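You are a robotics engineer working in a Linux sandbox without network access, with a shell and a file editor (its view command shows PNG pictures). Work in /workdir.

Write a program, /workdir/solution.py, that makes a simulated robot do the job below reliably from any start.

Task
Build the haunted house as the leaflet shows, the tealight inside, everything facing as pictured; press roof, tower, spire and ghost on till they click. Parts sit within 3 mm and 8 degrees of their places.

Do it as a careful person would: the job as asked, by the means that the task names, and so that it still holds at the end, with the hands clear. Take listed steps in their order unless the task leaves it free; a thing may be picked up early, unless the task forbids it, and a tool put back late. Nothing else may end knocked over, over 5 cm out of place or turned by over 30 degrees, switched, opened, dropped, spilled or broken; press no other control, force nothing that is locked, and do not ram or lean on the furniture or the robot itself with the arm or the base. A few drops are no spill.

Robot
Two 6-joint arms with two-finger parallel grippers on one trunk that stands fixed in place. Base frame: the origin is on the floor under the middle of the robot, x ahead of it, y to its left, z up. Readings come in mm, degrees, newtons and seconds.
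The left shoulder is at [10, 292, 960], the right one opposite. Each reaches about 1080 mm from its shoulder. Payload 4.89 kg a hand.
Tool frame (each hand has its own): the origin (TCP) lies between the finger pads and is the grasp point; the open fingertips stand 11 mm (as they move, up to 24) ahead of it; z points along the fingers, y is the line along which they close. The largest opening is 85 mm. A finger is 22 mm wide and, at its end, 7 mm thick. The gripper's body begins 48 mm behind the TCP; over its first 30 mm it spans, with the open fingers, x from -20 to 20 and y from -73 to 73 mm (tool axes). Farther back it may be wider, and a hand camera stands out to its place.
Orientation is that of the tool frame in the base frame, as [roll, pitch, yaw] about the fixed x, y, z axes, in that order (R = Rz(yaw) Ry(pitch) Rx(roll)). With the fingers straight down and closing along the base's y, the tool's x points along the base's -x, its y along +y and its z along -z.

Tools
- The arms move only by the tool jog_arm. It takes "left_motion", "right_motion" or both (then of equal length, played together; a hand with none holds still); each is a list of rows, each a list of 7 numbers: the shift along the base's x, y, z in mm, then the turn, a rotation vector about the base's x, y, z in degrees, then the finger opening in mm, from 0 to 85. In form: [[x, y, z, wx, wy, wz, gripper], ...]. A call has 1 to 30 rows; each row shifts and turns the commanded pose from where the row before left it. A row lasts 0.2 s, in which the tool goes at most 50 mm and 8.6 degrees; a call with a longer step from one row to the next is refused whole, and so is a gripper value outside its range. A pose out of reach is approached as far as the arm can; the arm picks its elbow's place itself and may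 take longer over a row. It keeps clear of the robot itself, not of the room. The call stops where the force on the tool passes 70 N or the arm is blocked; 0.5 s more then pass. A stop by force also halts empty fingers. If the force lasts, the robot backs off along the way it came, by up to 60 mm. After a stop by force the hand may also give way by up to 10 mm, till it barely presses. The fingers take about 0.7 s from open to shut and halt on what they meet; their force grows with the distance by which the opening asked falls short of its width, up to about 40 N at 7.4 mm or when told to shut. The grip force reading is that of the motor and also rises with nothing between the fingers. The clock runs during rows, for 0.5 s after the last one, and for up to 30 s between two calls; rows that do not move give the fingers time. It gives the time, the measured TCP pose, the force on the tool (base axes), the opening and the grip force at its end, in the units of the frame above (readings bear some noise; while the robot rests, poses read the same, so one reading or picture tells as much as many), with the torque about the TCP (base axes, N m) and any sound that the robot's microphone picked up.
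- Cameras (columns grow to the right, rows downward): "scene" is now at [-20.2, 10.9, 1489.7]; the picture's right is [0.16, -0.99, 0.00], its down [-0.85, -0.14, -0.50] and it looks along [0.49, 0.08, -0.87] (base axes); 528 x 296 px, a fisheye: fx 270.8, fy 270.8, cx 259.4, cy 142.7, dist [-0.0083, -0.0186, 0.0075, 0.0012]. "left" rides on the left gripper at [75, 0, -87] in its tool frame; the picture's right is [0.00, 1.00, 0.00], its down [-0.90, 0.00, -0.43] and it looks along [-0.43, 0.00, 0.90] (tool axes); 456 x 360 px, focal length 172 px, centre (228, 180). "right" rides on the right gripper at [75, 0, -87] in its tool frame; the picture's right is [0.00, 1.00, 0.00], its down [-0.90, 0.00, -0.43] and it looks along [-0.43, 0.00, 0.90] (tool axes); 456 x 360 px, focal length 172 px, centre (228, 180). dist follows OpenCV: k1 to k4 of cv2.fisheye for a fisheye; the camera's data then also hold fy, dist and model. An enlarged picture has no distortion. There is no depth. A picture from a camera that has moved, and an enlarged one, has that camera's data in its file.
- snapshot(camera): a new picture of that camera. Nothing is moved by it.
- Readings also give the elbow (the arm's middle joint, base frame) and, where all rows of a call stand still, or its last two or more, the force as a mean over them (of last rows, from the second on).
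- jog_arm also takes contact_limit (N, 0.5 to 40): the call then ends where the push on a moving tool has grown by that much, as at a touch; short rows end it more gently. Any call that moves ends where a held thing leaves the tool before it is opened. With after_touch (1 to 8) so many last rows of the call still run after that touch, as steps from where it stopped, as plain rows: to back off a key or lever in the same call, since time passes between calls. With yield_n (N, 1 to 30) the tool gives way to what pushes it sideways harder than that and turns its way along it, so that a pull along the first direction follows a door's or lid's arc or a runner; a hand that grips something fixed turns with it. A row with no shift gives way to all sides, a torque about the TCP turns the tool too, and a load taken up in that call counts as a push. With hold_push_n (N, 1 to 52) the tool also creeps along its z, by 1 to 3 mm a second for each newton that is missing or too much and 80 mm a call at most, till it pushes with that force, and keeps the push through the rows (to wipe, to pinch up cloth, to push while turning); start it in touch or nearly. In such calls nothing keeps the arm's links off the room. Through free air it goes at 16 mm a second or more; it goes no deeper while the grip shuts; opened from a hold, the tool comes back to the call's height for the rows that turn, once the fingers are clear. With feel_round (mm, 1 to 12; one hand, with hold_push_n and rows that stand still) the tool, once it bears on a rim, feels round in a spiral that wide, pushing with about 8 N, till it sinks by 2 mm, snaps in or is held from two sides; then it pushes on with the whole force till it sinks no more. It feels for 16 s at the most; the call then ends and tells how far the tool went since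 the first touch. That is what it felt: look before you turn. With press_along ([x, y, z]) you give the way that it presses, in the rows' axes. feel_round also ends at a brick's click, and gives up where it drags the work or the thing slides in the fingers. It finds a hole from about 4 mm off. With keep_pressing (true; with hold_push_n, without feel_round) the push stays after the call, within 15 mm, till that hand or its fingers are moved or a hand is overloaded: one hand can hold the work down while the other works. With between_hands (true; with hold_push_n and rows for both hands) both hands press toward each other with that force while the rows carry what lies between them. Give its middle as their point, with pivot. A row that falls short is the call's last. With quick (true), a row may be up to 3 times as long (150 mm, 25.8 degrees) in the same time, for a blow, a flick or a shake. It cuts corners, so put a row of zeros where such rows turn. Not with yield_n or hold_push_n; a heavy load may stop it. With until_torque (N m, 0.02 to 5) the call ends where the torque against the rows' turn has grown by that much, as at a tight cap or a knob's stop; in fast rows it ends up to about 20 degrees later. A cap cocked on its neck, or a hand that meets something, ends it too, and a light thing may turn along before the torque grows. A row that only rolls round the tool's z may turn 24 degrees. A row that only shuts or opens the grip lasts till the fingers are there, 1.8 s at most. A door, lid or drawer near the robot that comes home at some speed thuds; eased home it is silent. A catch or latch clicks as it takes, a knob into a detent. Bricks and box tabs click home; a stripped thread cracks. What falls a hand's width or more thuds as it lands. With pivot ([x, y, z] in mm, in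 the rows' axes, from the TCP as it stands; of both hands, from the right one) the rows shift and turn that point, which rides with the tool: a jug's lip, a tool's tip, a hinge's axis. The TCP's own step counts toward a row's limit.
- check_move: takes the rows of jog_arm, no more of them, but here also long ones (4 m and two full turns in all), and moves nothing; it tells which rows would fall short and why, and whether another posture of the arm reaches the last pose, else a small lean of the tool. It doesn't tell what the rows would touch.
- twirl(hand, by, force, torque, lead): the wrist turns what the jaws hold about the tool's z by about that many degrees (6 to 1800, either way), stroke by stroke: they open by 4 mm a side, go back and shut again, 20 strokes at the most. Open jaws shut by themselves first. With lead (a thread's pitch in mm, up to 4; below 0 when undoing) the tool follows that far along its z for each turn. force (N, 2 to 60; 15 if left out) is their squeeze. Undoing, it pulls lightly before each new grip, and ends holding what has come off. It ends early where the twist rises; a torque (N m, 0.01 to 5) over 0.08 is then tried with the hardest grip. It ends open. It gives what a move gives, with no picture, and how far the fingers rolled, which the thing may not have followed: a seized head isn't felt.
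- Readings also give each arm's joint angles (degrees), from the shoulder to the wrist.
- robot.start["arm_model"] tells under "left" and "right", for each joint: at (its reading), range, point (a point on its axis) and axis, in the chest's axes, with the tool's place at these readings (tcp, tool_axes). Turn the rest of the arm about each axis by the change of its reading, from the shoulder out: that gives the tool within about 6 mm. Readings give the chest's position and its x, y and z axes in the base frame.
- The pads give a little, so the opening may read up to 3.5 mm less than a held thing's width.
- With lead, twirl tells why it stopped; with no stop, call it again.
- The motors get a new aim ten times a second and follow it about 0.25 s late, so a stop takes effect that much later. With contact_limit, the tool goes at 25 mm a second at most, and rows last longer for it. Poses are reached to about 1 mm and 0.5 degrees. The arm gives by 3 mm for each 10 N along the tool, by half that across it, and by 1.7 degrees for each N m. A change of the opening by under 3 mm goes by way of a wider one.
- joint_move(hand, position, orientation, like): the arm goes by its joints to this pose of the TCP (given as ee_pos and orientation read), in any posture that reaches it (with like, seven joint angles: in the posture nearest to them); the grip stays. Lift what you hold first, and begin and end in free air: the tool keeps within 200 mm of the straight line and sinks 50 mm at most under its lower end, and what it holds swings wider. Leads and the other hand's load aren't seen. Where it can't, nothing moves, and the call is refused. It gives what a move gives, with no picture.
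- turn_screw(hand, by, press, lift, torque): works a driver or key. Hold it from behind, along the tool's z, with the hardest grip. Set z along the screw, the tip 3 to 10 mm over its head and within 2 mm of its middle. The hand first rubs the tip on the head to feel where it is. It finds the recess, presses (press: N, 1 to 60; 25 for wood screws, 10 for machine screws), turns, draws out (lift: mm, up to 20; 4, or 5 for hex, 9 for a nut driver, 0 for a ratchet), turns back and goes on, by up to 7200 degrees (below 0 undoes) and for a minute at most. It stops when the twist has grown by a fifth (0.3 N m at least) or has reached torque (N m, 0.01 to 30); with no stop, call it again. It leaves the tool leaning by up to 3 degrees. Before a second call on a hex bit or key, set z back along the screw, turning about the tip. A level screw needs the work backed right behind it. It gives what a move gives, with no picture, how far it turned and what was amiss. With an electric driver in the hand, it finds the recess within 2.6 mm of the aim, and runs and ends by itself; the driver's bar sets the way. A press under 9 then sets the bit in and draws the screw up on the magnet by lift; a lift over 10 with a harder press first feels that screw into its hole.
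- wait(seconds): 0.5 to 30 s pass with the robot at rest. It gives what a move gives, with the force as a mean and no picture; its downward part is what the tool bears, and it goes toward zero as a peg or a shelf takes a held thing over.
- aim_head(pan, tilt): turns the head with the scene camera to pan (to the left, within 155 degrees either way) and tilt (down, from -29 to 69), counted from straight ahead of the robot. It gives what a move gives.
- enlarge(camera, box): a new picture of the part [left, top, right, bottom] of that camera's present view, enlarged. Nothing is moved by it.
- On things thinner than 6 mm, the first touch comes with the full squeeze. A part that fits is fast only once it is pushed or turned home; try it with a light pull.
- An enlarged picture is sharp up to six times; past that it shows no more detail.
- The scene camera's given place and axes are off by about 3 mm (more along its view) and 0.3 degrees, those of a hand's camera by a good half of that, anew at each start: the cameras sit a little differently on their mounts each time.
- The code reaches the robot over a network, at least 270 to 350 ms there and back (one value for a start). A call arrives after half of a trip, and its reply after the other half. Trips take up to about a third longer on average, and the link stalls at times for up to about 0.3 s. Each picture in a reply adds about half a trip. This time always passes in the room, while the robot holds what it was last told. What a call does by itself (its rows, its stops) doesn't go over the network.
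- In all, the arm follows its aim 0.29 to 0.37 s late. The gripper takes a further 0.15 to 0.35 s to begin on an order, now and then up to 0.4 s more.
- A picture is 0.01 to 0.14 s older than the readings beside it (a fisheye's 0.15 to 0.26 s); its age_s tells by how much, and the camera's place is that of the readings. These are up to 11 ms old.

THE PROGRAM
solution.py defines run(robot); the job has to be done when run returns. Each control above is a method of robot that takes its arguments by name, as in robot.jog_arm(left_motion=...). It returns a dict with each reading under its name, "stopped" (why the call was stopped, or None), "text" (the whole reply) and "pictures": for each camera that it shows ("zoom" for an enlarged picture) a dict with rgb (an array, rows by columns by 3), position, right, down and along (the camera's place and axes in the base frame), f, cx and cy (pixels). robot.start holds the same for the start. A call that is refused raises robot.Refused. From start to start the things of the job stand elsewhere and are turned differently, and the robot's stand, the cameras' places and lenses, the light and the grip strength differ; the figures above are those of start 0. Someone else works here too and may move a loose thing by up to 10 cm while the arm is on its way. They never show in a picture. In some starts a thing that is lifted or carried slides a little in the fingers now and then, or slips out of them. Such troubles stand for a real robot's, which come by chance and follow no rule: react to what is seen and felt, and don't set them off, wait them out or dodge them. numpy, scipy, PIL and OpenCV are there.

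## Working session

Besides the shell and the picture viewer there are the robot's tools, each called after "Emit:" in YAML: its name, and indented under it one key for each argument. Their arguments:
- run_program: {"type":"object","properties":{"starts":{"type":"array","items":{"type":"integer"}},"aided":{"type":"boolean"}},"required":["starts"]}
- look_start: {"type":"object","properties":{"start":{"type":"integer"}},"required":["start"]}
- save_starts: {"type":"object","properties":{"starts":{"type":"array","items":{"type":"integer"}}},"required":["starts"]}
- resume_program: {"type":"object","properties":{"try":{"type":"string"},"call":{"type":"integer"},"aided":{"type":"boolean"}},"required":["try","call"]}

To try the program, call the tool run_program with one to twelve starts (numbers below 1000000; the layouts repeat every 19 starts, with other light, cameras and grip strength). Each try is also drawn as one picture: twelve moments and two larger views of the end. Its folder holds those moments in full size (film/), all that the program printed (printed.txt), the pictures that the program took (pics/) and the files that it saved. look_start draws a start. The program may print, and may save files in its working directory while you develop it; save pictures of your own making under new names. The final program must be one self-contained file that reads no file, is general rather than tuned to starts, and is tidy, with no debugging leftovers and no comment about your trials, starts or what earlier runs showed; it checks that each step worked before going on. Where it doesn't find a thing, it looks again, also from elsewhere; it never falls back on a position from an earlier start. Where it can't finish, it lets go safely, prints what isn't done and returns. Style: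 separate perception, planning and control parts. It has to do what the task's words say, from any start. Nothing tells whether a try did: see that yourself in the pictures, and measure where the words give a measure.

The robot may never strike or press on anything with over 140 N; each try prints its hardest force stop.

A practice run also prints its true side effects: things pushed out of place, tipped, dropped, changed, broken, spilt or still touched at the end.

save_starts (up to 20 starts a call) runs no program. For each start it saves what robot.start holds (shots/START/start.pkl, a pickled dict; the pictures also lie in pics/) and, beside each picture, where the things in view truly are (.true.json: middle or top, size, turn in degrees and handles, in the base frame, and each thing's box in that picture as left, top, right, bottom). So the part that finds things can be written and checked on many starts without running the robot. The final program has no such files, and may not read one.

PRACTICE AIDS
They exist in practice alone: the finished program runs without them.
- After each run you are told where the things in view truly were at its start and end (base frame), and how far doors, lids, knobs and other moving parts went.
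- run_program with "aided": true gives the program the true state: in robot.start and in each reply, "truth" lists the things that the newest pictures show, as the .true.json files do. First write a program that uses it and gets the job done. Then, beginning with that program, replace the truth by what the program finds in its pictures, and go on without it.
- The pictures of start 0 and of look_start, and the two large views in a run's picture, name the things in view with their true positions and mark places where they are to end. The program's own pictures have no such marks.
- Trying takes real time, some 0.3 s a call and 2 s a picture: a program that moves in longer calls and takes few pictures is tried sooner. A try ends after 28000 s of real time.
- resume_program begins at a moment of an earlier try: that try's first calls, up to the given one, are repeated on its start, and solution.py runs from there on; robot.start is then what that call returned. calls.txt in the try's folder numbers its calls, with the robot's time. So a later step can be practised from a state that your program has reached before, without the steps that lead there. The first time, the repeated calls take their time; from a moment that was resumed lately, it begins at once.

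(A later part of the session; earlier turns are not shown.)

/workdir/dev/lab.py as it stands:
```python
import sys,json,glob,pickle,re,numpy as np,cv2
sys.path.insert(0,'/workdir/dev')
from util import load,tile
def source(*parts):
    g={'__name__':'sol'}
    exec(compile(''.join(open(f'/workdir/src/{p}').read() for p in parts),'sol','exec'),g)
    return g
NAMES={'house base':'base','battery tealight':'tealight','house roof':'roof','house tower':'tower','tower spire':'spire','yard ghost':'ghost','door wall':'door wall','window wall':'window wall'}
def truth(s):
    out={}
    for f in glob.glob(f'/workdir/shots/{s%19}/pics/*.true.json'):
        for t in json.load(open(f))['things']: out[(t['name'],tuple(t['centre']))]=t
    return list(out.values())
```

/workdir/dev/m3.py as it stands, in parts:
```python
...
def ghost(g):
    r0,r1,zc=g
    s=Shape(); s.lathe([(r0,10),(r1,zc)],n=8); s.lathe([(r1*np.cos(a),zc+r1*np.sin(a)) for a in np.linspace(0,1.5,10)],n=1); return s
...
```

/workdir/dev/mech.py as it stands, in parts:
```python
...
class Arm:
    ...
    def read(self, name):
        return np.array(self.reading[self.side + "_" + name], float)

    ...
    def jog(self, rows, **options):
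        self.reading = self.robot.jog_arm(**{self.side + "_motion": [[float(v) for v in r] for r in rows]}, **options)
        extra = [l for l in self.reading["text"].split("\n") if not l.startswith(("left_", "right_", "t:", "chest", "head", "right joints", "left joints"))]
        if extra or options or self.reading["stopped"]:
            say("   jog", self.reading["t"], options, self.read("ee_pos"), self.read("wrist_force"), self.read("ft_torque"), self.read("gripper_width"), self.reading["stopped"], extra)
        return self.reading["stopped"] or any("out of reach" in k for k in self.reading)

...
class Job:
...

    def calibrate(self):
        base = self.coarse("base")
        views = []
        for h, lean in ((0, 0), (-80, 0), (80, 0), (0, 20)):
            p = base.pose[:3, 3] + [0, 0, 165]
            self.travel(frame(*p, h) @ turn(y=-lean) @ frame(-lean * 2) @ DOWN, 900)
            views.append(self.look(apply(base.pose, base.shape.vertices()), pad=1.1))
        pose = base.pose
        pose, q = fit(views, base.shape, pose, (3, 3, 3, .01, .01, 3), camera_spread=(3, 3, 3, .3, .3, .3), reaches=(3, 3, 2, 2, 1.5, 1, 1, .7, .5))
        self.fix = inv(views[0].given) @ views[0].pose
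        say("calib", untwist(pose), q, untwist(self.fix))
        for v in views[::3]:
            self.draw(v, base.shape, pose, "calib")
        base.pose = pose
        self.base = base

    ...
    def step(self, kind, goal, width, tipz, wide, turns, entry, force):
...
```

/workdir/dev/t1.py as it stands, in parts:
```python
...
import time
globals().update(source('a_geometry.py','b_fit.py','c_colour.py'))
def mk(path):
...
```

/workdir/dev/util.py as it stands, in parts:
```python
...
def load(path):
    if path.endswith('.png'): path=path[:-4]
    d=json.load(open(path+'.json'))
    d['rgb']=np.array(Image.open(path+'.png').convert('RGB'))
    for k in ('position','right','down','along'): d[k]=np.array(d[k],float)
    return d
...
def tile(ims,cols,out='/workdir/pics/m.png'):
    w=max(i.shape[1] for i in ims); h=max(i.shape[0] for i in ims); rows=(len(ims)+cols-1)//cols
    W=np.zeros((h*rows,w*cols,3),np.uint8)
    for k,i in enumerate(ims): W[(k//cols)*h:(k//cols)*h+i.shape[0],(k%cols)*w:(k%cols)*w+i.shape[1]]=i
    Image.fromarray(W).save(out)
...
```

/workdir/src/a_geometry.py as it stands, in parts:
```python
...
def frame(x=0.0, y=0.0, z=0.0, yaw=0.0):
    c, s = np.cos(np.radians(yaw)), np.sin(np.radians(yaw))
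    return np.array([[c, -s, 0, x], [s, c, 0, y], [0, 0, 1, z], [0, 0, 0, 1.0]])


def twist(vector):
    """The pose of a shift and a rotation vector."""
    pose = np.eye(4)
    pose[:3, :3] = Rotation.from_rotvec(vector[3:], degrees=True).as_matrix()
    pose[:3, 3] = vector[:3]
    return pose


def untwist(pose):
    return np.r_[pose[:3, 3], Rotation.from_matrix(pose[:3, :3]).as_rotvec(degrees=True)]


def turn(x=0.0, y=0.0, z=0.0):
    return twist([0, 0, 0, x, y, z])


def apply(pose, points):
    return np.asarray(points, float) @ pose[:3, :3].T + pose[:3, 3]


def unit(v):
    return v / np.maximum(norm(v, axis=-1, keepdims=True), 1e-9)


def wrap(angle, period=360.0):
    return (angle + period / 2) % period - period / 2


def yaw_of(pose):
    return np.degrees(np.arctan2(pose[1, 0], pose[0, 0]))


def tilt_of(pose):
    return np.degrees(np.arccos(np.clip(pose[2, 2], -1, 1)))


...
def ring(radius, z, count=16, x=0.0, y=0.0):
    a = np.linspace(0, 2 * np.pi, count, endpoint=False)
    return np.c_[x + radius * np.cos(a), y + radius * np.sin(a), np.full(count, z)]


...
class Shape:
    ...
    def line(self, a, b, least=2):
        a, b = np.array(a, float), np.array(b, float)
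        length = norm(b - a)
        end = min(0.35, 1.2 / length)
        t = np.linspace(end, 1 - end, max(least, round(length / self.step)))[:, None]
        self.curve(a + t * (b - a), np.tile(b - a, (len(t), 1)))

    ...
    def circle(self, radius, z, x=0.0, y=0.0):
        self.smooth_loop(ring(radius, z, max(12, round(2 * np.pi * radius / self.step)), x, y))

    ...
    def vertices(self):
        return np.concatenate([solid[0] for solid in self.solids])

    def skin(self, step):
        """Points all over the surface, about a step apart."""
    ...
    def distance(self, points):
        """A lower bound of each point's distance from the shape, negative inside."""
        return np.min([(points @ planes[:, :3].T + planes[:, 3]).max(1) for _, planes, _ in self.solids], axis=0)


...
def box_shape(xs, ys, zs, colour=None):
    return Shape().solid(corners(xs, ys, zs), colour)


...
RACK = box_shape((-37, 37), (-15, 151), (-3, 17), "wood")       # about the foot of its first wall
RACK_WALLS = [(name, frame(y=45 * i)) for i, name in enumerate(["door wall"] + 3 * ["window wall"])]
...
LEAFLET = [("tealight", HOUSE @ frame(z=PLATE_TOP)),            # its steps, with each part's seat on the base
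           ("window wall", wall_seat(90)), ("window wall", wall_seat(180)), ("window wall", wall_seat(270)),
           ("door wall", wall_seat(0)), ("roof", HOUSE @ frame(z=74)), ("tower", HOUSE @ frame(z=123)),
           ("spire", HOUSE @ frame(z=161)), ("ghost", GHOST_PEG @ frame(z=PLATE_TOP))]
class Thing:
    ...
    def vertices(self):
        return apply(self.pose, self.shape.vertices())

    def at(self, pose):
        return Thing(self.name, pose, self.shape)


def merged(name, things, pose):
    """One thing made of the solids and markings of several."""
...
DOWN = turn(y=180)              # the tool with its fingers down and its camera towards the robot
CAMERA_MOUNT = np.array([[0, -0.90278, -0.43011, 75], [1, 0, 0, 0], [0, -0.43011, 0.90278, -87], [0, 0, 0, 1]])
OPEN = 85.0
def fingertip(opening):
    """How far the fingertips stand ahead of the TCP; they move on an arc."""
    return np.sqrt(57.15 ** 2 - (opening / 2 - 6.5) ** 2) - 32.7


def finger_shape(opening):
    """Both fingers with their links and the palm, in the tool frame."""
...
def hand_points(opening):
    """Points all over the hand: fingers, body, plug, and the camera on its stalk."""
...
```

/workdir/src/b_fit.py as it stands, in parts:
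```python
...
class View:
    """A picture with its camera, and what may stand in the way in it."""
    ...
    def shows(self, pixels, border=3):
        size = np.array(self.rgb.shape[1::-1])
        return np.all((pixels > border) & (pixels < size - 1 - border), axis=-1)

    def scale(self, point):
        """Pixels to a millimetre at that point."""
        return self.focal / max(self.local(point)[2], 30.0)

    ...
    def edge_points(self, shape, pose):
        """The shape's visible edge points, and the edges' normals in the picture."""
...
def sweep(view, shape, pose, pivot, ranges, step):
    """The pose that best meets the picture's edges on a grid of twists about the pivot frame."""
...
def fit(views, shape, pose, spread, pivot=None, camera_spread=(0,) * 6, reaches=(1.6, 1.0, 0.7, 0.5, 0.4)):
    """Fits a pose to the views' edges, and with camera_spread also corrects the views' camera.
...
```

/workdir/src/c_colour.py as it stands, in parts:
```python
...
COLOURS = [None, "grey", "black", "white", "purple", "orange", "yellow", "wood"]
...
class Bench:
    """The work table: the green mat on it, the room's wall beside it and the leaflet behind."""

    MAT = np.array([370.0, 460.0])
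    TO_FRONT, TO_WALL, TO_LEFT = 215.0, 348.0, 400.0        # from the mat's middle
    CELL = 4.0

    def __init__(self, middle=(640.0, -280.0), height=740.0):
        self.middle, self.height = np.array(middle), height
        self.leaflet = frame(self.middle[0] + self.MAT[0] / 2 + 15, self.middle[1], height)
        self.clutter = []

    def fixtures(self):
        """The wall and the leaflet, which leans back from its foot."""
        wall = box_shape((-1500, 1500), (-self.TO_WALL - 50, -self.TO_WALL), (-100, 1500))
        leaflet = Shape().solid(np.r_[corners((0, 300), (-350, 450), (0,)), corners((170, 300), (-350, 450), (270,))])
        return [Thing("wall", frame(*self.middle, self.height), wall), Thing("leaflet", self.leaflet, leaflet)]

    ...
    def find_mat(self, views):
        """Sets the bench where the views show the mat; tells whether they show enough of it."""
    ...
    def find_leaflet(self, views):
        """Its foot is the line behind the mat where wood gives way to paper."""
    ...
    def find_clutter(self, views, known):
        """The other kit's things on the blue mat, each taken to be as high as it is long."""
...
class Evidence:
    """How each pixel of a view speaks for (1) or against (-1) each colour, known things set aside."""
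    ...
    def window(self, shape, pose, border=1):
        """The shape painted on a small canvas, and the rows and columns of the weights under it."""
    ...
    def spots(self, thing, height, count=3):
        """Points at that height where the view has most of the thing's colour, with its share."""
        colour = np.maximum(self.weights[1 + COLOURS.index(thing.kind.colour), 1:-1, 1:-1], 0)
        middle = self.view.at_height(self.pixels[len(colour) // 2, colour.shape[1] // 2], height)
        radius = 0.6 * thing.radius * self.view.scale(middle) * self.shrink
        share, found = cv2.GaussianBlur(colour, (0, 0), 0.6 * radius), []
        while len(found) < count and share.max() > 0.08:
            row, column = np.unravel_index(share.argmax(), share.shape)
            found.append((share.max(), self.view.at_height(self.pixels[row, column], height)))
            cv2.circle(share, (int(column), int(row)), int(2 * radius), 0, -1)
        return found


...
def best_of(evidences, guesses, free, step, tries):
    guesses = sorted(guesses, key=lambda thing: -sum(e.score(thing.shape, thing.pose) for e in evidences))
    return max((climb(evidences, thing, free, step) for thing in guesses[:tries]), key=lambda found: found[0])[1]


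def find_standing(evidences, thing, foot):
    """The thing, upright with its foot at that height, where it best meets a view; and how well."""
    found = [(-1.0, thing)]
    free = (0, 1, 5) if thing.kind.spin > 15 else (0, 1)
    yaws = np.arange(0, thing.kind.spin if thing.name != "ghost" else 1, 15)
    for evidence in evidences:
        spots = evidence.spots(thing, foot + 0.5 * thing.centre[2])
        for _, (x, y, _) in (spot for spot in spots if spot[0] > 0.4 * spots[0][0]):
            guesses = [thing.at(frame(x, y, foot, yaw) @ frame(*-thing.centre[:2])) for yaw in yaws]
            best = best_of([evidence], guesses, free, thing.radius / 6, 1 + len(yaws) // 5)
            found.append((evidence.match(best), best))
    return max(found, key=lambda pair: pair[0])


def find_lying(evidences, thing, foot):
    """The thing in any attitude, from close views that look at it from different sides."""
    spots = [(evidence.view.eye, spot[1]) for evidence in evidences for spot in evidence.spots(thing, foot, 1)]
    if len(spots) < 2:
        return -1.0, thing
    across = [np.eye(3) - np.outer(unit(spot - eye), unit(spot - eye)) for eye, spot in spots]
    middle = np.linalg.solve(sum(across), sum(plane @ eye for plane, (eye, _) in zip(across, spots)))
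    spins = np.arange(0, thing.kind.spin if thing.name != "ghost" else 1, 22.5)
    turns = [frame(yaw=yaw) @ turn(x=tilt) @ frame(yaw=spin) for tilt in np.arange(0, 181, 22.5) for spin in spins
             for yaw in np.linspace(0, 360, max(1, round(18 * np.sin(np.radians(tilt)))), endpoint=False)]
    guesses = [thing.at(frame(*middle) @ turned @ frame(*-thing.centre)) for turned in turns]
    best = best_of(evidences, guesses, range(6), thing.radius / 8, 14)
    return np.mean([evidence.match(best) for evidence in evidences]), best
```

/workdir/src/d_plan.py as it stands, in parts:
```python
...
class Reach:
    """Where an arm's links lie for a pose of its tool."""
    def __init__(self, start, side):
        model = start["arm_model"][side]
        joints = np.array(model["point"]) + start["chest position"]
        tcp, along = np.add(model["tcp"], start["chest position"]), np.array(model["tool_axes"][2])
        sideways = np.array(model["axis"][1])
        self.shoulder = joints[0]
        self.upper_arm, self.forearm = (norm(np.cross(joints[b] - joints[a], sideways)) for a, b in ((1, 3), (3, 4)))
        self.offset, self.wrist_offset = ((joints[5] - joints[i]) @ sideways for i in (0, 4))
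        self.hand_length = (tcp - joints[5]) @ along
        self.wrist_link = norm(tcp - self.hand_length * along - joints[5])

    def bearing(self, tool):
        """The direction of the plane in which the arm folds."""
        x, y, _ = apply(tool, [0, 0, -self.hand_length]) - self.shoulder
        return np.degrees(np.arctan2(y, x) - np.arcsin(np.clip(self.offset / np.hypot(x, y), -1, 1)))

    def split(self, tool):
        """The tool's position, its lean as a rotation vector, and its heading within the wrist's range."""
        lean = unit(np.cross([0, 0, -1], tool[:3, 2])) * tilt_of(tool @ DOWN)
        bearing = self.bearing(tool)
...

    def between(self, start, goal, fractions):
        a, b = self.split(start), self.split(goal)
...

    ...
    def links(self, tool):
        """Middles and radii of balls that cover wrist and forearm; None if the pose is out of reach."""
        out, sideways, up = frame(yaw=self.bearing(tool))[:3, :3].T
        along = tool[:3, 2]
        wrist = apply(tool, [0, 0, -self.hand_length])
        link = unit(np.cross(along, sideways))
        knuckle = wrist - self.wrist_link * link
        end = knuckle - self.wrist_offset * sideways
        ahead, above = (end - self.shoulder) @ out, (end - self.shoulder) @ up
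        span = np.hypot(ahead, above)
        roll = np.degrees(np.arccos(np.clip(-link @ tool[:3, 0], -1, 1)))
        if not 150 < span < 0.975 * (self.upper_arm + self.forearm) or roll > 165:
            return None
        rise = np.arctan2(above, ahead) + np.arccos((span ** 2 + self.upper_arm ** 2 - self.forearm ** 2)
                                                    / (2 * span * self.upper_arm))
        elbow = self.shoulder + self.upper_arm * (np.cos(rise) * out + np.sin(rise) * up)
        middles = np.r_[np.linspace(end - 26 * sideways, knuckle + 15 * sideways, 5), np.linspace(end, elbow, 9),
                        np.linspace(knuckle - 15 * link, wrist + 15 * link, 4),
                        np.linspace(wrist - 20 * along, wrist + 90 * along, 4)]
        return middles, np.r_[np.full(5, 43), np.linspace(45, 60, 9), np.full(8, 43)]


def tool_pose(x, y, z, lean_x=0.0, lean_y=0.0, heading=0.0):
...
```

```bash
cd /workdir/dev && cat > t2.py <<'E'
from lab import *
globals().update(source('a_geometry.py','d_plan.py'))
am,out=pickle.load(open('../runs/012_start18/chk.pkl','rb'))
R=Reach({'arm_model':am,'chest position':[0,0,960]},'right')
print({k:np.round(v,1) for k,v in R.__dict__.items()})
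import collections
rows=[]
for T,c in out:
    o,s,u=frame(yaw=R.bearing(T))[:3,:3].T; w=apply(T,[0,0,-242]); l=unit(np.cross(T[:3,2],s)); e=w-100*l-127*s-R.shoulder
    why=re.sub(r'[\d.]+ (mm|degrees)','',c['text'].split('\n')[0]); why=re.sub(r'rows? [\d, and-]+','',why)[:110]
    rows.append((e@o,e@u,c['text']=='every row is in reach',why,R.links(T) is not None,np.degrees(np.arccos(-l@T[:3,0]))))
print(collections.Counter(r[3] for r in rows).most_common(8))
im=np.full((560,560,3),255,np.uint8)
for k in range(-100,500,100): cv2.line(im,(k+150,0),(k+150,560),(200,200,200)); cv2.line(im,(0,500-k),(560,500-k),(200,200,200)); cv2.putText(im,str(k),(k+150,10),0,.4,0); cv2.putText(im,str(k),(0,500-k),0,.4,0)
for a,b,ok,why,m,roll in rows: cv2.circle(im,(int(a+150),int(500-b)),4,(0,160,0) if ok else (255,0,0) if 'body' in why else (0,0,255),-1)
tile([im],1)
E
python3 t2.py
```

```text
{'shoulder': array([  60., -420.,  960.]), 'upper_arm': np.float64(425.0), 'forearm': np.float64(392.0), 'offset': np.float64(134.0), 'wrist_offset': np.float64(127.0), 'hand_length': np.float64(242.1), 'wrist_link': np.float64(100.0)}
[('every row is in reach', 283), ("right hand would fall short: (: the arm would meet the robot's body; short by  and ; no clear posture reaches ", 30), ("right hand would fall short: (: the arm would meet the robot's body; short by  and ; another posture of the ar", 15), ('right hand would fall short: (: joint 6 at its end (1 is at the shoulder); short by  and ; another posture of ', 2)]
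```

View /workdir/pics/m.png

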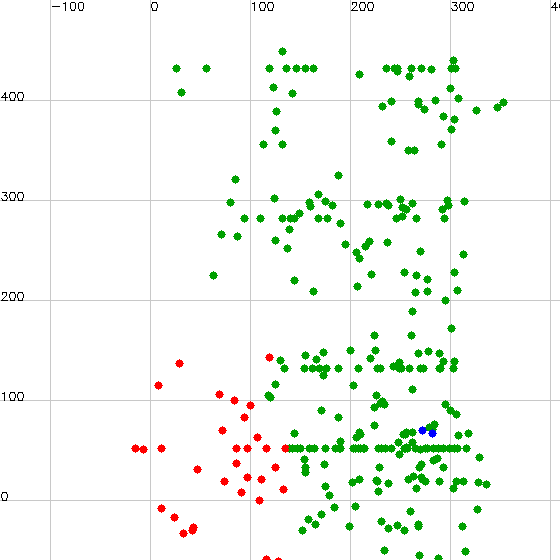

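```bash
cd /workdir/dev && cat > t3.py <<'E'
from lab import *
globals().update(source('a_geometry.py','b_fit.py'))
for s in range(0,38,4):
    d=pickle.load(open(f'/workdir/shots/{s}/start.pkl','rb')); p=d['pictures']['right']
    T=frame(*d['right_ee_pos']); T[:3,:3]=Rotation.from_euler('xyz',d['right_orientation'],degrees=True).as_matrix()
    print(s,untwist(inv(T@CAMERA_MOUNT)@View(p).given).round(1),p['f'],p['cx'],p['cy'],p['rgb'].shape,[k for k in p])
E
python3 t3.py
```

```text
0 [-0.4 -0.5 -0.5  0.   0.   0. ] 172.0 228.0 180.0 (360, 456, 3) ['position', 'right', 'down', 'along', 'f', 'cx', 'cy', 'age_s', 'rgb']
4 [-0.3  0.1 -0.1 -0.  -0.   0. ] 172.0 228.0 180.0 (360, 456, 3) ['position', 'right', 'down', 'along', 'f', 'cx', 'cy', 'age_s', 'rgb']
8 [ 0.5 -0.4 -0.4 -0.  -0.   0. ] 172.0 228.0 180.0 (360, 456, 3) ['position', 'right', 'down', 'along', 'f', 'cx', 'cy', 'age_s', 'rgb']
12 [-0.8  0.2 -0.1 -0.   0.  -0. ] 172.0 228.0 180.0 (360, 456, 3) ['position', 'right', 'down', 'along', 'f', 'cx', 'cy', 'age_s', 'rgb']
16 [-0.2 -0.9 -0.2 -0.1  0.  -0. ] 172.0 228.0 180.0 (360, 456, 3) ['position', 'right', 'down', 'along', 'f', 'cx', 'cy', 'age_s', 'rgb']
20 [ 0.  -0.3 -0.6  0.   0.   0. ] 172.0 228.0 180.0 (360, 456, 3) ['position', 'right', 'down', 'along', 'f', 'cx', 'cy', 'age_s', 'rgb']
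24 [-0.4  0.3 -0.1  0.  -0.1 -0. ] 172.0 228.0 180.0 (360, 456, 3) ['position', 'right', 'down', 'along', 'f', 'cx', 'cy', 'age_s', 'rgb']
28 [-0.6  0.2 -0.3 -0.  -0.   0. ] 172.0 228.0 180.0 (360, 456, 3) ['position', 'right', 'down', 'along', 'f', 'cx', 'cy', 'age_s', 'rgb']
32 [-0.4 -0.3 -0.4  0.  -0.1 -0. ] 172.0 228.0 180.0 (360, 456, 3) ['position', 'right', 'down', 'along', 'f', 'cx', 'cy', 'age_s', 'rgb']
36 [ 0.3 -0.5 -0.5 -0.   0.   0.1] 172.0 228.0 180.0 (360, 456, 3) ['position', 'right', 'down', 'along', 'f', 'cx', 'cy', 'age_s', 'rgb']
```

```bash
cd /workdir && python3 - <<'E'
s=open('src/c_colour.py').read()
s=s.replace("TO_FRONT, TO_WALL, TO_LEFT = 215.0, 348.0, 400.0","TO_FRONT, TO_WALL, TO_LEFT = 212.0, 348.0, 400.0")
s=s.replace("share.max() > 0.08:","share.max() > 0.03:")
s=s.replace('''    best = best_of(evidences, guesses, range(6), thing.radius / 8, 14)
''','''    best = best_of(evidences, guesses, range(6), thing.radius / 8, 12)
    rolls = (twist(np.r_[thing.centre, roll]) for roll in Rotation.create_group("O").as_rotvec(degrees=True))
    best = best_of(evidences, [best.at(best.pose @ roll @ frame(*-thing.centre)) for roll in rolls], range(6), 2, 6)
''')
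s+='''

def find_rack(evidences, height):
    """The rack and the walls that stand in it, or None."""
    parts = [Thing("rack", np.eye(4), RACK)] + [Thing(name, pose) for name, pose in RACK_WALLS]
    whole = merged("window wall", parts, np.eye(4))
    whole.kind = whole.kind._replace(spin=360)
    match, whole = find_standing(evidences, whole, height + 3)
    return [part.at(whole.pose @ part.pose) for part in parts] if match > 0.2 else None


def measure_resting(view, thing, off=8.0):
    """The pose of a thing that may have shifted and turned on its support, and the share of edges seen."""
    pivot = frame(*thing.middle)
    turned = {"ghost": 26, "tealight": 0, "spire": 0}.get(thing.name, 100) if tilt_of(thing.pose) < 5 else 100
    turned = min(turned, max(26 * (thing.name == "ghost"), np.degrees(0.8 * off / thing.radius)))
    pose = sweep(view, thing.shape, thing.pose, pivot, (off, off, 0, 0, 0, turned), max(0.8, off / 8))
    return fit([view], thing.shape, pose, (3, 3, 0, 0, 0, min(3, turned)), pose @ inv(thing.pose) @ pivot)


def measure_held(view, thing, pads):
    """The pose of a thing that may have slid between the pads (given as a frame), and the share of edges seen."""
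    pose, share = fit([view], thing.shape, thing.pose, (0.3, 0.3, 0.3, 0.3, 0.4, 0.3), pads)
    slid = sweep(view, thing.shape, thing.pose, pads, (12, 0, 12, 0, 20, 0), 1.0)
    slid, slid_share = fit([view], thing.shape, slid, (2, 0.3, 2, 0.3, 3, 0.5), pads)
    return (slid, slid_share) if slid_share > share + 0.08 else (pose, share)


def face_votes(evidence, ghost):
    """The ghost's hem looks alike in seven turns: for each, the dark area (mm2) where its face would be."""
    black = 1 + COLOURS.index("black")
    votes = []
    for k in range(7):
        canvas, rows, columns = evidence.window(ghost.shape, ghost.pose @ frame(yaw=k * 360 / 7))
        votes.append(np.sum((canvas == black) & (evidence.weights[black, rows, columns] > 0)))
    return np.array(votes) / (evidence.view.scale(ghost.middle) * evidence.shrink) ** 2


class Scene:
    """What is known of the things on the table."""

    def __init__(self):
        self.bench = Bench()
        self.base = self.rack = None
        self.loose = []         # parts yet to be fitted whose places are known
        self.lost = []          # parts that have to be looked for
        self.seated = []        # names and seats of the fitted parts

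    def house(self):
        return [self.base] + [Thing(name, self.base.pose @ seat) for name, seat in self.seated] if self.base else []

    def things(self, without=None):
        return [thing for thing in self.house() + [self.rack] + self.loose if thing and thing is not without]

    def obstacles(self, without=None):
        return self.things(without) + self.bench.clutter + self.bench.fixtures()

    def lose(self, thing):
        if thing in self.loose:
            self.loose.remove(thing)
        if thing not in self.lost:
            self.lost.append(thing)

    def settle(self, thing, pose):
        """Notes where a part lies; one that stands nearly upright stands upright."""
        if tilt_of(pose) < 5:
            x, y, z = pose[:3, 3]
            pose = frame(x, y, self.bench.height if abs(z - self.bench.height) < 2 else z, yaw_of(pose))
        thing.pose = pose
        if thing in self.lost:
            self.lost.remove(thing)
        if thing not in self.loose:
            self.loose.append(thing)

    def sits(self, thing, seat):
        """Whether the part is in that seat, whichever of its like sides it shows."""
        off = inv(self.base.pose @ seat) @ thing.pose
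        spin = thing.kind.spin
        return norm(off[:3, 3]) < 2.5 and tilt_of(off) < 4 and (spin <= 15 or abs(wrap(yaw_of(off), spin)) < 6)
'''
open('src/c_colour.py','w').write(s)
s=open('src/d_plan.py').read()
s=s.replace("if not 150 < span < 0.975 * (self.upper_arm + self.forearm) or roll > 165:","if np.hypot(ahead, 0.7 * above) < 160 or span > 0.975 * (self.upper_arm + self.forearm) or roll > 165:")
s+='''

def raised(pose, by):
    return frame(z=by) @ pose


def room_around(points, things, radii=0.0, most=40.0):
    """The least distance from balls at the points to the things, if it is under most."""
    radii = np.broadcast_to(radii, len(points))
    for thing in things:
        near = norm(points - thing.middle, axis=1) - radii < thing.radius + most
        if near.any():
            most = min(most, (thing.shape.distance(apply(inv(thing.pose), points[near])) - radii[near]).min())
    return most


Grasp = namedtuple("Grasp", "tool width opening")
Plan = namedtuple("Plan", "grasp goal")


class Planner:
    """Chooses grasps, places, viewpoints and ways that keep hand and arm off everything else."""

    FINAL_LEAN, MOST_LEAN = 21, 66
    PITCHES = (0, 10, -10, 20, -20, 30, -30, 38, -38, 45, -45, 55, -55, 65, -65)
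    PAD_SPOTS = ((0, 3), (7, 5), (-7, 5), (9, 2.5), (-9, 2.5), (10, 1.2), (-10, 1.2))   # across, and back from the tip

    def __init__(self, reach, scene):
        self.reach, self.scene = reach, scene

    def clearance(self, tool, opening, obstacles, load=np.zeros((0, 3)), floor=0.3):
        links = self.reach.links(tool)
        points = apply(tool, np.r_[hand_points(round(opening)), load])
        if links is None or points[:, 2].min() < self.scene.bench.height + floor:
            return -np.inf
        return room_around(points, obstacles, most=room_around(links[0], obstacles, links[1] + 8))

    def crowding(self, grasp, obstacles):
        """A cost for how near the hand comes to other things on its way down to a grasp."""
        least = self.clearance(grasp.tool, grasp.width, obstacles, floor=0.2)
        for height in (0, 30, 70):
            if least > 0.2:
                least = min(least, self.clearance(raised(grasp.tool, height), grasp.opening, obstacles, floor=0.2))
        return np.inf if least <= 0.2 else 4 * max(0, 1 - least / 10) ** 2 + 4 * max(0, 3 - least)

    def grasps(self, thing, most_lean):
        """Ways to grip the thing as it lies, with a cost each, the cheapest first."""
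        pose, found = thing.pose, []
        if thing.name in ("tealight", "spire", "ghost") and tilt_of(pose) > 20:
            level = pose[:3, :3].T @ np.cross(pose[:3, 2], [0, 0, 1])
            pose = pose @ frame(yaw=np.degrees(np.arctan2(level[1], level[0])))
        for number, pinch in enumerate(thing.kind.pinches):
            for sign, pitch in itertools.product((1, -1), self.PITCHES):
                across = sign * pose[:3, :3] @ pinch.axis
                along = unit(across[2] * across - [0, 0, 1])
                tool = frame(*apply(pose, pinch.centre))
                tool[:3, :3] = np.c_[np.cross(across, along), across, along]
                if abs(across[2]) > 0.9 or tilt_of((tool := tool @ turn(y=pitch)) @ DOWN) > most_lean:
                    continue
                cost = self.reach.effort(tool) + (number > 0 and "wall" in thing.name) * (1 + number / 4)
                for rank, (x, back) in enumerate(((0, pinch.depth),) + self.PAD_SPOTS):
                    shifted = tool @ frame(-x, 0, back - fingertip(pinch.width))
                    for tight, spare in enumerate((17, 9)):
                        grasp = Grasp(shifted, pinch.width, min(OPEN, pinch.width + spare))
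                        found.append((cost + 0.8 * ((rank + 1) // 2) + 2 * tight, grasp))
        return sorted(found, key=lambda pair: pair[0])

    def fits_round(self, grasp, thing):
        """Whether nothing but the pads meets the thing."""
        return all(room_around(apply(raised(grasp.tool, height), hand_points(round(opening))), [thing]) > least
                   for opening, height, least in ((grasp.width + 3, 0, 0.1), (grasp.opening, 0, 1.5),
                                                  (grasp.opening, 15, 1.5)))

    def best_plan(self, thing, grasps, goal_groups, most_lean, loaded):
        """The cheapest pair of a grasp and a goal. The goals of a group differ only in place and yaw."""
        obstacles, best, least = self.scene.obstacles(thing), None, np.inf
        for cost, grasp in grasps:
            if cost + goal_groups[0][0] >= least:
                break
            hold, at_start = inv(thing.pose) @ grasp.tool, None
            for goal_cost, goals in goal_groups:
                tips = [[x, y * grasp.width, fingertip(grasp.width)] for x in (-11, 11) for y in (-0.5, 0.5)]
                lowest = min(apply(tool, tips)[:, 2].min() for tool in (grasp.tool, goals[0] @ hold))
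                if (cost + goal_cost >= least or lowest < self.scene.bench.height + 0.2
                        or tilt_of(goals[0] @ hold @ DOWN) > most_lean):
                    continue
                if at_start is None:
                    at_start = 0 if loaded else self.crowding(grasp, obstacles)
                    if not loaded and np.isfinite(at_start) and not self.fits_round(grasp, thing):
                        at_start = np.inf
                if cost + at_start + goal_cost >= least:
                    continue
                for effort, _, goal in sorted((self.reach.effort(goal @ hold) + 0.02 * i, i, goal)
                                              for i, goal in enumerate(goals))[:40]:
                    total = cost + at_start + goal_cost + effort
                    if total < least:
                        total += self.crowding(grasp._replace(tool=goal @ hold), obstacles)
                    if total < least:
                        best, least = Plan(grasp, goal), total
        return best

    def to_seat(self, thing, seat):
        """A plan that takes the part straight to its seat, or None."""
        goals = [self.scene.base.pose @ seat @ frame(yaw=spin) for spin in range(0, 360, thing.kind.spin)]
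        grasps = [(cost, grasp) for cost, grasp in self.grasps(thing, self.MOST_LEAN)
                  if cost < 8 and tilt_of(inv(thing.pose) @ grasp.tool @ DOWN) < self.FINAL_LEAN]
        return self.best_plan(thing, grasps, [(0, goals)], self.FINAL_LEAN, False)

    def free_spots(self, thing):
        """Places on the mat with room around them, the best first."""
        bench, things = self.scene.bench, self.scene.obstacles(thing)
        spots = [np.r_[bench.middle + (x, y), bench.height + 2] for x in range(-140, 141, 35) for y in range(-140, 211, 35)]
        rooms = [min(room_around(spot[None], things, most=110), spot[0] - 340) for spot in spots]
        order = np.argsort([0.08 * norm(spot - thing.middle) - room for spot, room in zip(spots, rooms)])
        chosen = []
        for i in order:
            if rooms[i] > thing.radius + 10 and all(norm(spots[i] - other) > 60 for other in chosen):
                chosen.append(spots[i])
        return chosen[:4]

    def to_mat(self, thing, grasp=None):
        """A plan that sets the part on a free spot, as nearly upright as a grasp (or that one) allows."""
        spots, tilt = self.free_spots(thing), tilt_of(thing.pose)
        righting = unit(np.cross(thing.pose[:3, 2], [0, 0, 1]))
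        groups = []
        for rest in sorted({0, *(angle for angle in (20, 45, 90, tilt) if 5 < angle <= tilt)}) if spots else ():
            turned = turn(*righting * (tilt - rest)) @ thing.pose
            turned[:3, 3] = 0
            x, y, _ = apply(turned, thing.centre)
            lying = frame(-x, -y, self.scene.bench.height - thing.at(turned).vertices[:, 2].min()) @ turned
            groups.append((0 if rest == 0 else 8 + rest / 8,
                           [frame(*spot[:2], 0, yaw) @ lying for spot in spots for yaw in range(0, 360, 30)]))
        grasps = [(0, grasp)] if grasp else self.grasps(thing, self.MOST_LEAN)
        return self.best_plan(thing, grasps, groups, self.MOST_LEAN, bool(grasp)) if groups else None

    def hover(self, thing, grasp):
        """A pose over a grasp from which the camera sees the thing between the open fingers."""
        lowest = apply(grasp.tool, hand_points(round(OPEN)))[:, 2].min()
        first = max(thing.vertices[:, 2].max() + 22 - lowest, 45)
        poses = [raised(grasp.tool, first + extra) for extra in range(0, 150, 15)]
        return next((pose for pose in poses if self.clearance(pose, OPEN, self.scene.obstacles()) > 6), poses[0])

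    def viewpoint(self, start, point, distance, slant, avoid=(), gaze=20, headings=range(-150, 151, 30), target=None):
        """A tool pose whose camera sees the point from about slant off the vertical, not along the avoided rays.

        gaze is the angle by which the camera's ray is turned from the tool's axis towards the fingers.
        """
        ray = np.array([-np.sin(np.radians(gaze)), 0, np.cos(np.radians(gaze))])
        leans = [(0, 0)] + [tuple(lean[:2]) for size in (15, 30) for lean in ring(size, 0, 8)]
        options = []
        for lean, heading in itertools.product(leans, headings):
            turned = tool_pose(0, 0, 0, *lean, heading)
            tool = frame(*point) @ turned @ frame(*(-distance * ray - CAMERA_MOUNT[:3, 3]))
            sight = turned[:3, :3] @ ray
            alike = sum(max(0, 1 - norm(sight - other) / 0.65) for other in avoid)
            options.append((0.5 * self.reach.effort(tool) + abs(np.degrees(np.arccos(-sight[2])) - slant) / 8
                            + 10 * alike + 0.04 * self.reach.length(start, tool, 40, 8), len(options), tool))
        obstacles = self.scene.obstacles()
        for hiding in (self.scene.things(target), []):
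            for _, _, tool in sorted(options):
                eye = apply(tool, CAMERA_MOUNT[:3, 3])
                if (room_around(np.linspace(point, eye, 40)[3:], hiding) > 4
                        and self.clearance(tool, OPEN, obstacles, floor=25) > 12):
                    return tool
        return None

    def route(self, start, goal, opening, held=None):
        """Waypoints from start to goal, as low as the things between them allow; None if there is no way."""
        obstacles = self.scene.obstacles(held)
        load = apply(inv(start) @ held.pose, held.shape.skin(8.0)) if held else np.zeros((0, 3))

        def clear(a, b, margin):
            count = int(self.reach.length(a, b, 15, 6)) + 2
            fractions = sorted(np.linspace(0, 1, count), key=lambda t: abs(t - 0.5))
            return all(self.clearance(pose, opening, obstacles, load, margin) > margin
                       for pose in self.reach.between(a, b, fractions))

        bench = self.scene.bench
        hub = tool_pose(np.clip(bench.middle[0], 560, 700), bench.middle[1] + 40, bench.height + 290)
        for margin in (12, 5, 1):
            for level in np.arange(min(start[2, 3], goal[2, 3]), max(bench.height + 330, start[2, 3] + 80), 20):
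                a, b = (raised(pose, max(0, level - pose[2, 3])) for pose in (start, goal))
                if clear(a, b, margin):
                    return [a, b, goal]
            a, b = (raised(pose, max(0, hub[2, 3] - 60 - pose[2, 3])) for pose in (start, goal))
            if clear(a, hub, margin) and clear(hub, b, margin):
                return [a, hub, b, goal]
        return None
'''
open('src/d_plan.py','w').write(s)
E
cat > src/e_control.py <<'E'


# ======================================================================================
# Control
# ======================================================================================


class Setback(Exception):
    """A step went otherwise than planned; the table has to be looked over before going on."""


class Arm:
    """Moves one tool to absolute poses, keeping track of the pose that the robot was told."""

    def __init__(self, robot, side):
        self.robot, self.side, self.reading = robot, side, robot.start
        self.reach = Reach(robot.start, side)
        self.aim, self.opening = self.pose, OPEN
        self.clicked = False

    @property
    def pose(self):
        pose = frame(*self.reading[self.side + "_ee_pos"])
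        pose[:3, :3] = Rotation.from_euler("xyz", self.reading[self.side + "_orientation"], degrees=True).as_matrix()
        return pose

    @property
    def width(self):
        return float(self.reading[self.side + "_gripper_width"])

    def jog(self, steps, **options):
        """Plays the steps with the present opening; tells whether they ended at a touch that was asked for."""
        rows = [[*map(float, step), float(self.opening)] for step in steps]
        self.reading = self.robot.jog_arm(**{self.side + "_motion": rows}, **options)
        text, stopped = self.reading["text"], self.reading["stopped"]
        self.clicked |= any(line.startswith("heard") and ("snap" in line or "click" in line) for line in text.split("\n"))
        if stopped and "as much as was asked" in stopped:
            return True
        if stopped or "out of reach" in text:
            self.aim = self.pose
            raise Setback(stopped or "a pose was out of reach")
        return False

    def move(self, goal, speed=40.0, **options):
        """Goes to the goal, gently at both ends, with at most speed mm in a row."""
        length = self.reach.length(self.aim, goal, speed, 7.0)
        count = max(1, int(np.ceil(1.3 * length)) + (length > 0.5))
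        middles = np.arange(count) + 0.5
        pace = np.minimum(1, np.minimum(middles, count - middles) / max(1, 0.22 * count))
        poses = [self.aim] + self.reach.between(self.aim, goal, np.cumsum(pace) / pace.sum()) + [goal]
        steps = [np.r_[b[:3, 3] - a[:3, 3], untwist(b @ inv(a))[3:]] for a, b in zip(poses, poses[1:])]
        self.aim = goal
        return any(self.jog(steps[i:i + 30], **options) for i in range(0, len(steps), 30))

    def feel(self, rise, force, speed=4.0):
        """Goes straight up or down till the push has grown by force; tells whether it has."""
        touched = self.move(raised(self.aim, rise), speed, contact_limit=force)
        if touched:
            self.aim = raised(self.aim, self.pose[2, 3] - self.aim[2, 3])
        return touched

    def feel_round(self, force):
        """Searches in a small spiral for the hole that the held part bears on the rim of."""
        self.jog(np.zeros((4, 6)), hold_push_n=force, feel_round=4, press_along=[0, 0, -1])
        self.aim = self.pose

    def grip(self, opening):
        self.opening = opening
        self.jog(np.zeros((1, 6)))

    def align(self, goal, point, within=0.35):
        """Nudges the tool till a point that rides with it is over its goal, in spite of the joints' friction."""
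        local = apply(inv(goal), point)
        for gain in (0.4, 0.6, 0.6, 0.6, 0.6, 0.6):
            miss, turned = point - apply(self.pose, local), untwist(goal @ inv(self.pose))[3:]
            if norm(miss[:2]) < within and abs(miss[2]) < 1.0 and norm(turned) < 0.6:
                break
            aim = turn(*gain * turned) @ self.aim
            aim[:3, 3] = self.aim[:3, 3] + gain * (goal[:3, 3] - self.pose[:3, 3])
            self.move(aim)


class Worker:
    """Moves the right hand about the table and finds the things on it with the hand's camera."""

    def __init__(self, robot):
        self.robot, self.arm, self.scene = robot, Arm(robot, "right"), Scene()
        self.planner = Planner(self.arm.reach, self.scene)
        self.correction = np.eye(4)     # from the camera's given pose to its true one
        self.held = None

    def travel(self, goal):
        if self.held is None and self.arm.opening != OPEN:
            self.arm.grip(OPEN)
        route = self.planner.route(self.arm.aim, goal, self.arm.width if self.held else OPEN, self.held)
        if route is None:
            raise Setback("there is no clear way")
        for waypoint in route:
            if self.arm.reach.length(self.arm.aim, waypoint, 0.5, 0.2) > 1:
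                self.arm.move(waypoint, 25 if self.held else 40)

    def picture(self, box, occluders=()):
        reply = self.robot.enlarge(camera="right", box=[int(round(value)) for value in box])
        fingers = Thing("fingers", self.arm.pose, finger_shape(self.arm.width))
        return View(reply["pictures"]["zoom"], self.correction, [*occluders, fingers])

    def look(self, points, occluders, margin):
        """An enlarged view of the points and of margin mm around them."""
        camera = self.robot.start["pictures"]["right"]
        size = np.array(camera["rgb"].shape[1::-1])
        local = apply(inv(self.arm.pose @ CAMERA_MOUNT), points)
        pixels = [camera["cx"], camera["cy"]] + camera["f"] * local[:, :2] / np.maximum(local[:, 2:], 20)
        span = np.ptp(pixels, axis=0) + 2 * margin * camera["f"] / max(local[:, 2].mean(), 20)
        half = np.clip((span / size).max(), 1 / 6, 1) * size / 2
        middle = np.clip((pixels.min(0) + pixels.max(0)) / 2, half, size - half)
        return self.picture(np.r_[middle - half, middle + half], occluders)

    def look_at(self, thing, margin=12):
        return self.look(thing.vertices, self.scene.things(thing), margin)

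    def views_of(self, point, size, distance, slant, count, target=None):
        """Views of what lies within size of the point, each from another side."""
        rays = []
        for _ in range(count):
            tool = self.planner.viewpoint(self.arm.aim, point, distance, slant, rays, target=target)
            if tool is not None:
                self.travel(tool)
                view = self.look(point[None], self.scene.things(target), size)
                rays.append(unit(point - view.eye))
                yield view

    def overview(self, offsets, heading=0):
        """Wide views from above, of points at these offsets from the mat's middle."""
        bench, views = self.scene.bench, []
        width, height = self.robot.start["pictures"]["right"]["rgb"].shape[1::-1]
        for offset in offsets:
            point = np.r_[bench.middle + offset, bench.height]
            tool = self.planner.viewpoint(self.arm.aim, point, 430, 0, gaze=0, headings=[heading])
            if tool is not None:
                self.travel(tool)
                views.append(self.picture([width / 4, 0, 3 * width / 4, height / 2]))
        return views

    def survey(self, round_number):
        """Views of the whole work area; each round looks from other places."""
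        if round_number % 2 == 0:
            return self.overview([(-100, 130), (-100, -120), (115, -120), (115, 130)])
        return self.overview([(-40, 240), (40, 20), (-40, -180), (150, -100), (150, 150)], -90)

    def evidences(self, views, without=None, detail=1.2):
        return [Evidence(view, self.scene.bench, self.scene.things(without), detail) for view in views]

    def explore(self):
        """Finds the mat, the base, the rack and the loose parts, and calibrates the camera."""
        scene, bench = self.scene, self.scene.bench
        if not any(bench.find_mat(self.overview([offset])) for offset in ((0, 0), (-170, 60), (150, 100), (0, 280))):
            raise Setback("the mat is not in sight")
        for round_number in range(3):
            views = self.survey(round_number)
            bench.find_mat(views)
            bench.find_leaflet(views)
            match, base = find_standing(self.evidences(views), Thing("base", np.eye(4)), bench.height)
            scene.base, scene.rack = base if match > 0.35 else None, None
            if scene.base and (rack := find_rack(self.evidences(views), bench.height)):
                break
        else:
            raise Setback("the base or the rack is not in sight")
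        scene.rack, *scene.loose = rack
        scene.lost = [Thing(name, np.eye(4)) for name in ("roof", "spire", "tower", "tealight", "ghost")]
        for thing in list(scene.lost):
            match, found = find_standing(self.evidences(views), thing, bench.height)
            if match > 0.4:
                scene.settle(thing, found.pose)
        bench.find_clutter(views, scene.things())
        self.calibrate()
        self.seek_lost(views)

    def calibrate(self):
        """Measures the base, the table's height and how the camera sits on its mount."""
        scene = self.scene
        views = list(self.views_of(apply(scene.base.pose, [0, 0, 25]), 105, 250, 22, 5, scene.base))
        if len(views) < 3:
            raise Setback("the base cannot be seen from enough sides")
        pose, _ = measure_resting(views[0], scene.base)
        pose, share = fit(views, scene.base.shape, pose, (3, 3, 3, 0, 0, 3), camera_spread=(3, 3, 3, 0.3, 0.3, 0.3),
                          reaches=(3, 3, 2, 2, 1.5, 1, 1, 0.7, 0.5))
        if share < 0.7:
            raise Setback("the views of the base disagree")
        self.correction = inv(views[0].given) @ views[0].pose
        for thing in scene.things():
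            thing.pose = raised(thing.pose, pose[2, 3] - scene.bench.height)
        scene.base.pose, scene.bench.height = pose, pose[2, 3]

    def review(self):
        """Looks the table over again and finds what has moved."""
        scene = self.scene
        for round_number in range(3):
            views = self.survey(round_number)
            self.find_house(views)
            for thing in list(scene.loose):
                in_rack = scene.rack.shape.distance(apply(inv(scene.rack.pose), thing.pose[None, :3, 3]))[0] < 0
                if not in_rack and max(e.match(thing) for e in self.evidences(views, thing)) < 0.1:
                    scene.lose(thing)
            self.seek_lost(views)
            if not scene.lost:
                return

    def find_house(self, views):
        """Follows the base, with what is built on it, if it has been moved."""
        scene = self.scene
        house = merged("base", scene.house(), scene.base.pose)
        evidences = [Evidence(view, scene.bench, [scene.rack]) for view in views]
        match, found = find_standing(evidences, house, scene.bench.height)
        if match > max(evidence.match(house) for evidence in evidences) + 0.15:
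            scene.base.pose = found.pose

    def seek_lost(self, views):
        """Takes a close look wherever the views show the colour of a lost part."""
        scene = self.scene
        for thing in list(scene.lost):
            spots = [spot for evidence in self.evidences(views) for spot in evidence.spots(thing, scene.bench.height + 15)]
            visited = []
            for _, point in sorted(spots, key=lambda spot: -spot[0]):
                if thing in scene.lost and len(visited) < 3 and all(norm(point - other) > 45 for other in visited):
                    visited.append(point)
                    self.examine(thing, point)

    def examine(self, thing, point):
        """Looks for the part near the point from three sides, and notes how it stands or lies."""
        scene = self.scene
        views = list(self.views_of(point, thing.radius + 45, 260, 24, 3))
        evidences = self.evidences(views, detail=36 / thing.radius)
        options = []
        for standing, (_, found) in ((True, find_standing(evidences, thing, scene.bench.height)),
                                     (False, find_lying(evidences, thing, point[2]))):
            if found is not thing:
                pose = measure_resting(views[0], found, 3)[0] if standing else found.pose
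                spread = (3, 3, 0, 0, 0, 5) if standing else (3, 3, 3, 6, 6, 6)
                pose, share = fit(views, thing.shape, pose, spread, frame(*found.middle), reaches=(2.5, 2, 1.5, 1, 0.7, 0.6))
                match = np.mean([evidence.match(thing.at(pose)) for evidence in evidences])
                if share > 0.4 and match > 0.1 and thing.at(pose).vertices[:, 2].min() > scene.bench.height - 3:
                    options.append((share + match + 0.05 * standing, pose))
        if options:
            scene.settle(thing, max(options, key=lambda option: option[0])[1])

    def measure(self, thing, view, off):
        """Corrects the pose of a resting part; one that isn't there is lost."""
        pose, share = measure_resting(view, thing, off)
        if share < 0.5:
            self.scene.lose(thing)
            raise Setback(f"the {thing.name} is not where it was")
        thing.pose = pose

    def find_face(self, ghost):
        """Looks at the ghost from one side after another till its face shows."""
        votes = np.zeros(7)
        for view in self.views_of(ghost.middle, 35, 170, 38, 6, ghost):
            before = ghost.pose
            self.measure(ghost, view, 8)
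            lobes = round(yaw_of(inv(before) @ ghost.pose) / (360 / 7))
            votes = np.roll(votes, -lobes) + face_votes(self.evidences([view], ghost, 5.0)[0], ghost)
            if votes.max() > max(14, 1.5 * np.sort(votes)[-2]):
                break
        if votes.max() < 5:
            raise Setback("the ghost's face is not in sight")
        ghost.pose = ghost.pose @ frame(yaw=votes.argmax() * 360 / 7)


class Builder(Worker):
    """Picks the parts up and fits them, checking each step."""

    def __init__(self, robot):
        super().__init__(robot)
        self.grasp = None       # the grasp last made or tried
        self.sighting = None    # the held part's pose in the camera's frame

    def approach(self, thing, seat):
        """Brings the open hand over the part and plans from a close view of it; tells whether to the seat."""
        if thing.name == "ghost" and tilt_of(thing.pose) < 5:
            self.find_face(thing)
        for looks in range(4):
            to_seat = self.planner.to_seat(thing, seat)
            plan = to_seat or self.planner.to_mat(thing)
            if plan is None and looks:
                raise Setback(f"the {thing.name} cannot be gripped where it lies")
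            if plan is None:
                for view in self.views_of(thing.middle, thing.radius + 15, 200, 20, 1, thing):
                    self.measure(thing, view, 8)
                continue
            hover = self.planner.hover(thing, plan.grasp)
            if looks and self.arm.reach.length(self.arm.aim, hover, 20, 20) < 1:
                return plan, to_seat is not None
            self.travel(hover)
            if not looks:
                self.measure(thing, self.look_at(thing, 20), 8)
            looks_from = hover
        return plan, to_seat is not None

    def pick(self, thing, grasp):
        arm, self.grasp = self.arm, grasp
        arm.opening = grasp.opening
        arm.move(raised(grasp.tool, arm.aim[2, 3] - grasp.tool[2, 3]))
        blocked = arm.feel(grasp.tool[2, 3] + 2 - arm.aim[2, 3], 5, 5)
        expected = thing.middle
        if not blocked:
            self.measure(thing, self.look_at(thing), 3)
        if blocked or norm(thing.middle - expected) > 2.5:
            self.scene.lose(thing)
            raise Setback(f"the {thing.name} is not between the fingers")
        tool = frame(*(thing.middle - expected)) @ grasp.tool
        arm.move(tool)
        arm.align(tool, apply(tool, [0, 0, fingertip(grasp.width)]), 0.8)
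        arm.grip(0)
        arm.jog(np.zeros((2, 6)))
        if not self.gripping():
            self.scene.lose(thing)
            raise Setback(f"the fingers missed the {thing.name}")
        view = self.look_at(thing)
        pose, share = fit([view], thing.shape, thing.pose, (1, 1, 0, 0, 0, 1.5), frame(*thing.middle))
        thing.pose = pose if share > 0.5 else thing.pose
        self.held, self.sighting = thing, inv(view.pose) @ thing.pose
        arm.move(raised(arm.aim, 6), 4)
        thing.pose = raised(thing.pose, 6)

    def gripping(self):
        return 0.6 * self.grasp.width < self.arm.width < self.grasp.width + 5

    def measure_hold(self):
        """Looks how the part sits in the fingers now; gives its pose in the tool's frame."""
        arm, thing = self.arm, self.held
        if not self.gripping():
            raise Setback(f"the {thing.name} has slipped out")
        thing.pose = arm.pose @ CAMERA_MOUNT @ self.correction @ self.sighting
        view = self.look_at(thing, 14)
        thing.pose = view.pose @ self.sighting
        thing.pose, share = measure_held(view, thing, arm.pose @ frame(z=fingertip(arm.width) - 6))
        self.sighting = inv(view.pose) @ thing.pose
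        return inv(arm.pose) @ thing.pose

    def measure_base(self):
        scene = self.scene
        view = self.look_at(scene.base, 8)
        pose, share = measure_resting(view, scene.base, 4)
        if share < 0.55:
            raise Setback("the base is not where it was")
        scene.base.pose = pose

    def carry(self, goal, height):
        """Takes the held part to that height over a goal."""
        self.travel(raised(goal, height) @ inv(self.held.pose) @ self.arm.pose)

    def release(self):
        """Opens the fingers and draws the hand up out of the way."""
        arm = self.arm
        arm.grip(self.grasp.opening)
        arm.jog(np.zeros((1, 6)))
        self.held = None
        self.withdraw()

    def withdraw(self):
        arm = self.arm
        for rise in range(70, 200, 20):
            if self.planner.clearance(raised(arm.pose, rise), OPEN, self.scene.obstacles()) > 6:
                break
        else:
            rise = 70
        arm.move(raised(arm.aim, rise), 12)
        if norm(arm.pose[:3, 3] - arm.aim[:3, 3]) > 3:
            arm.aim = arm.pose
        arm.grip(OPEN)

    def set_down(self, goal):
        """Puts the held part on the mat."""
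        arm, thing = self.arm, self.held
        self.carry(goal, 20)
        tool = goal @ inv(self.measure_hold())
        arm.move(raised(tool, 6), 8)
        arm.align(raised(tool, 6), apply(goal, [0, 0, 6]), 1.5)
        arm.feel(-12, 3, 1.5)
        thing.pose = goal
        self.release()
        if tilt_of(goal) > 5:
            self.scene.lose(thing)
            self.examine(thing, thing.middle)

    def insert(self, goal):
        """Lowers the held part into its seat and presses it home."""
        arm, scene, thing = self.arm, self.scene, self.held
        seat, entry = inv(scene.base.pose) @ goal, thing.kind.entry
        self.carry(goal, entry + 18)
        for attempt in range(5):
            hold = self.measure_hold()
            self.measure_base()
            goal = scene.base.pose @ seat
            tool = goal @ inv(hold)
            if self.planner.clearance(tool, self.grasp.opening, scene.obstacles(thing)) < 0.2:
                raise Setback(f"the {thing.name} has slid too far in the fingers")

            def gap():
                return (inv(goal) @ arm.pose @ hold)[2, 3]

            arm.clicked = False
            arm.move(raised(tool, entry + 4), 8)
            arm.align(raised(tool, entry + 4), apply(goal, [0, 0, entry + 4]))
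            arm.feel(-entry - 9, 5, 3)
            if gap() > entry - 2 and attempt:
                arm.feel_round(10)
            if gap() < entry - 2 or arm.clicked:
                for force in (14, 28) if thing.kind.clicks else (8,) * (gap() > 1):
                    arm.feel(-max(gap(), 0) - 12, force, 1.5)
                    if arm.clicked:
                        break
            if arm.clicked or gap() < 1.5:
                thing.pose = goal
                return self.release()
            arm.move(raised(arm.aim, entry + 18 - gap()), 6)
            arm.aim = arm.pose
        raise Setback(f"the {thing.name} does not go into its seat")

    def check_seat(self, thing, seat):
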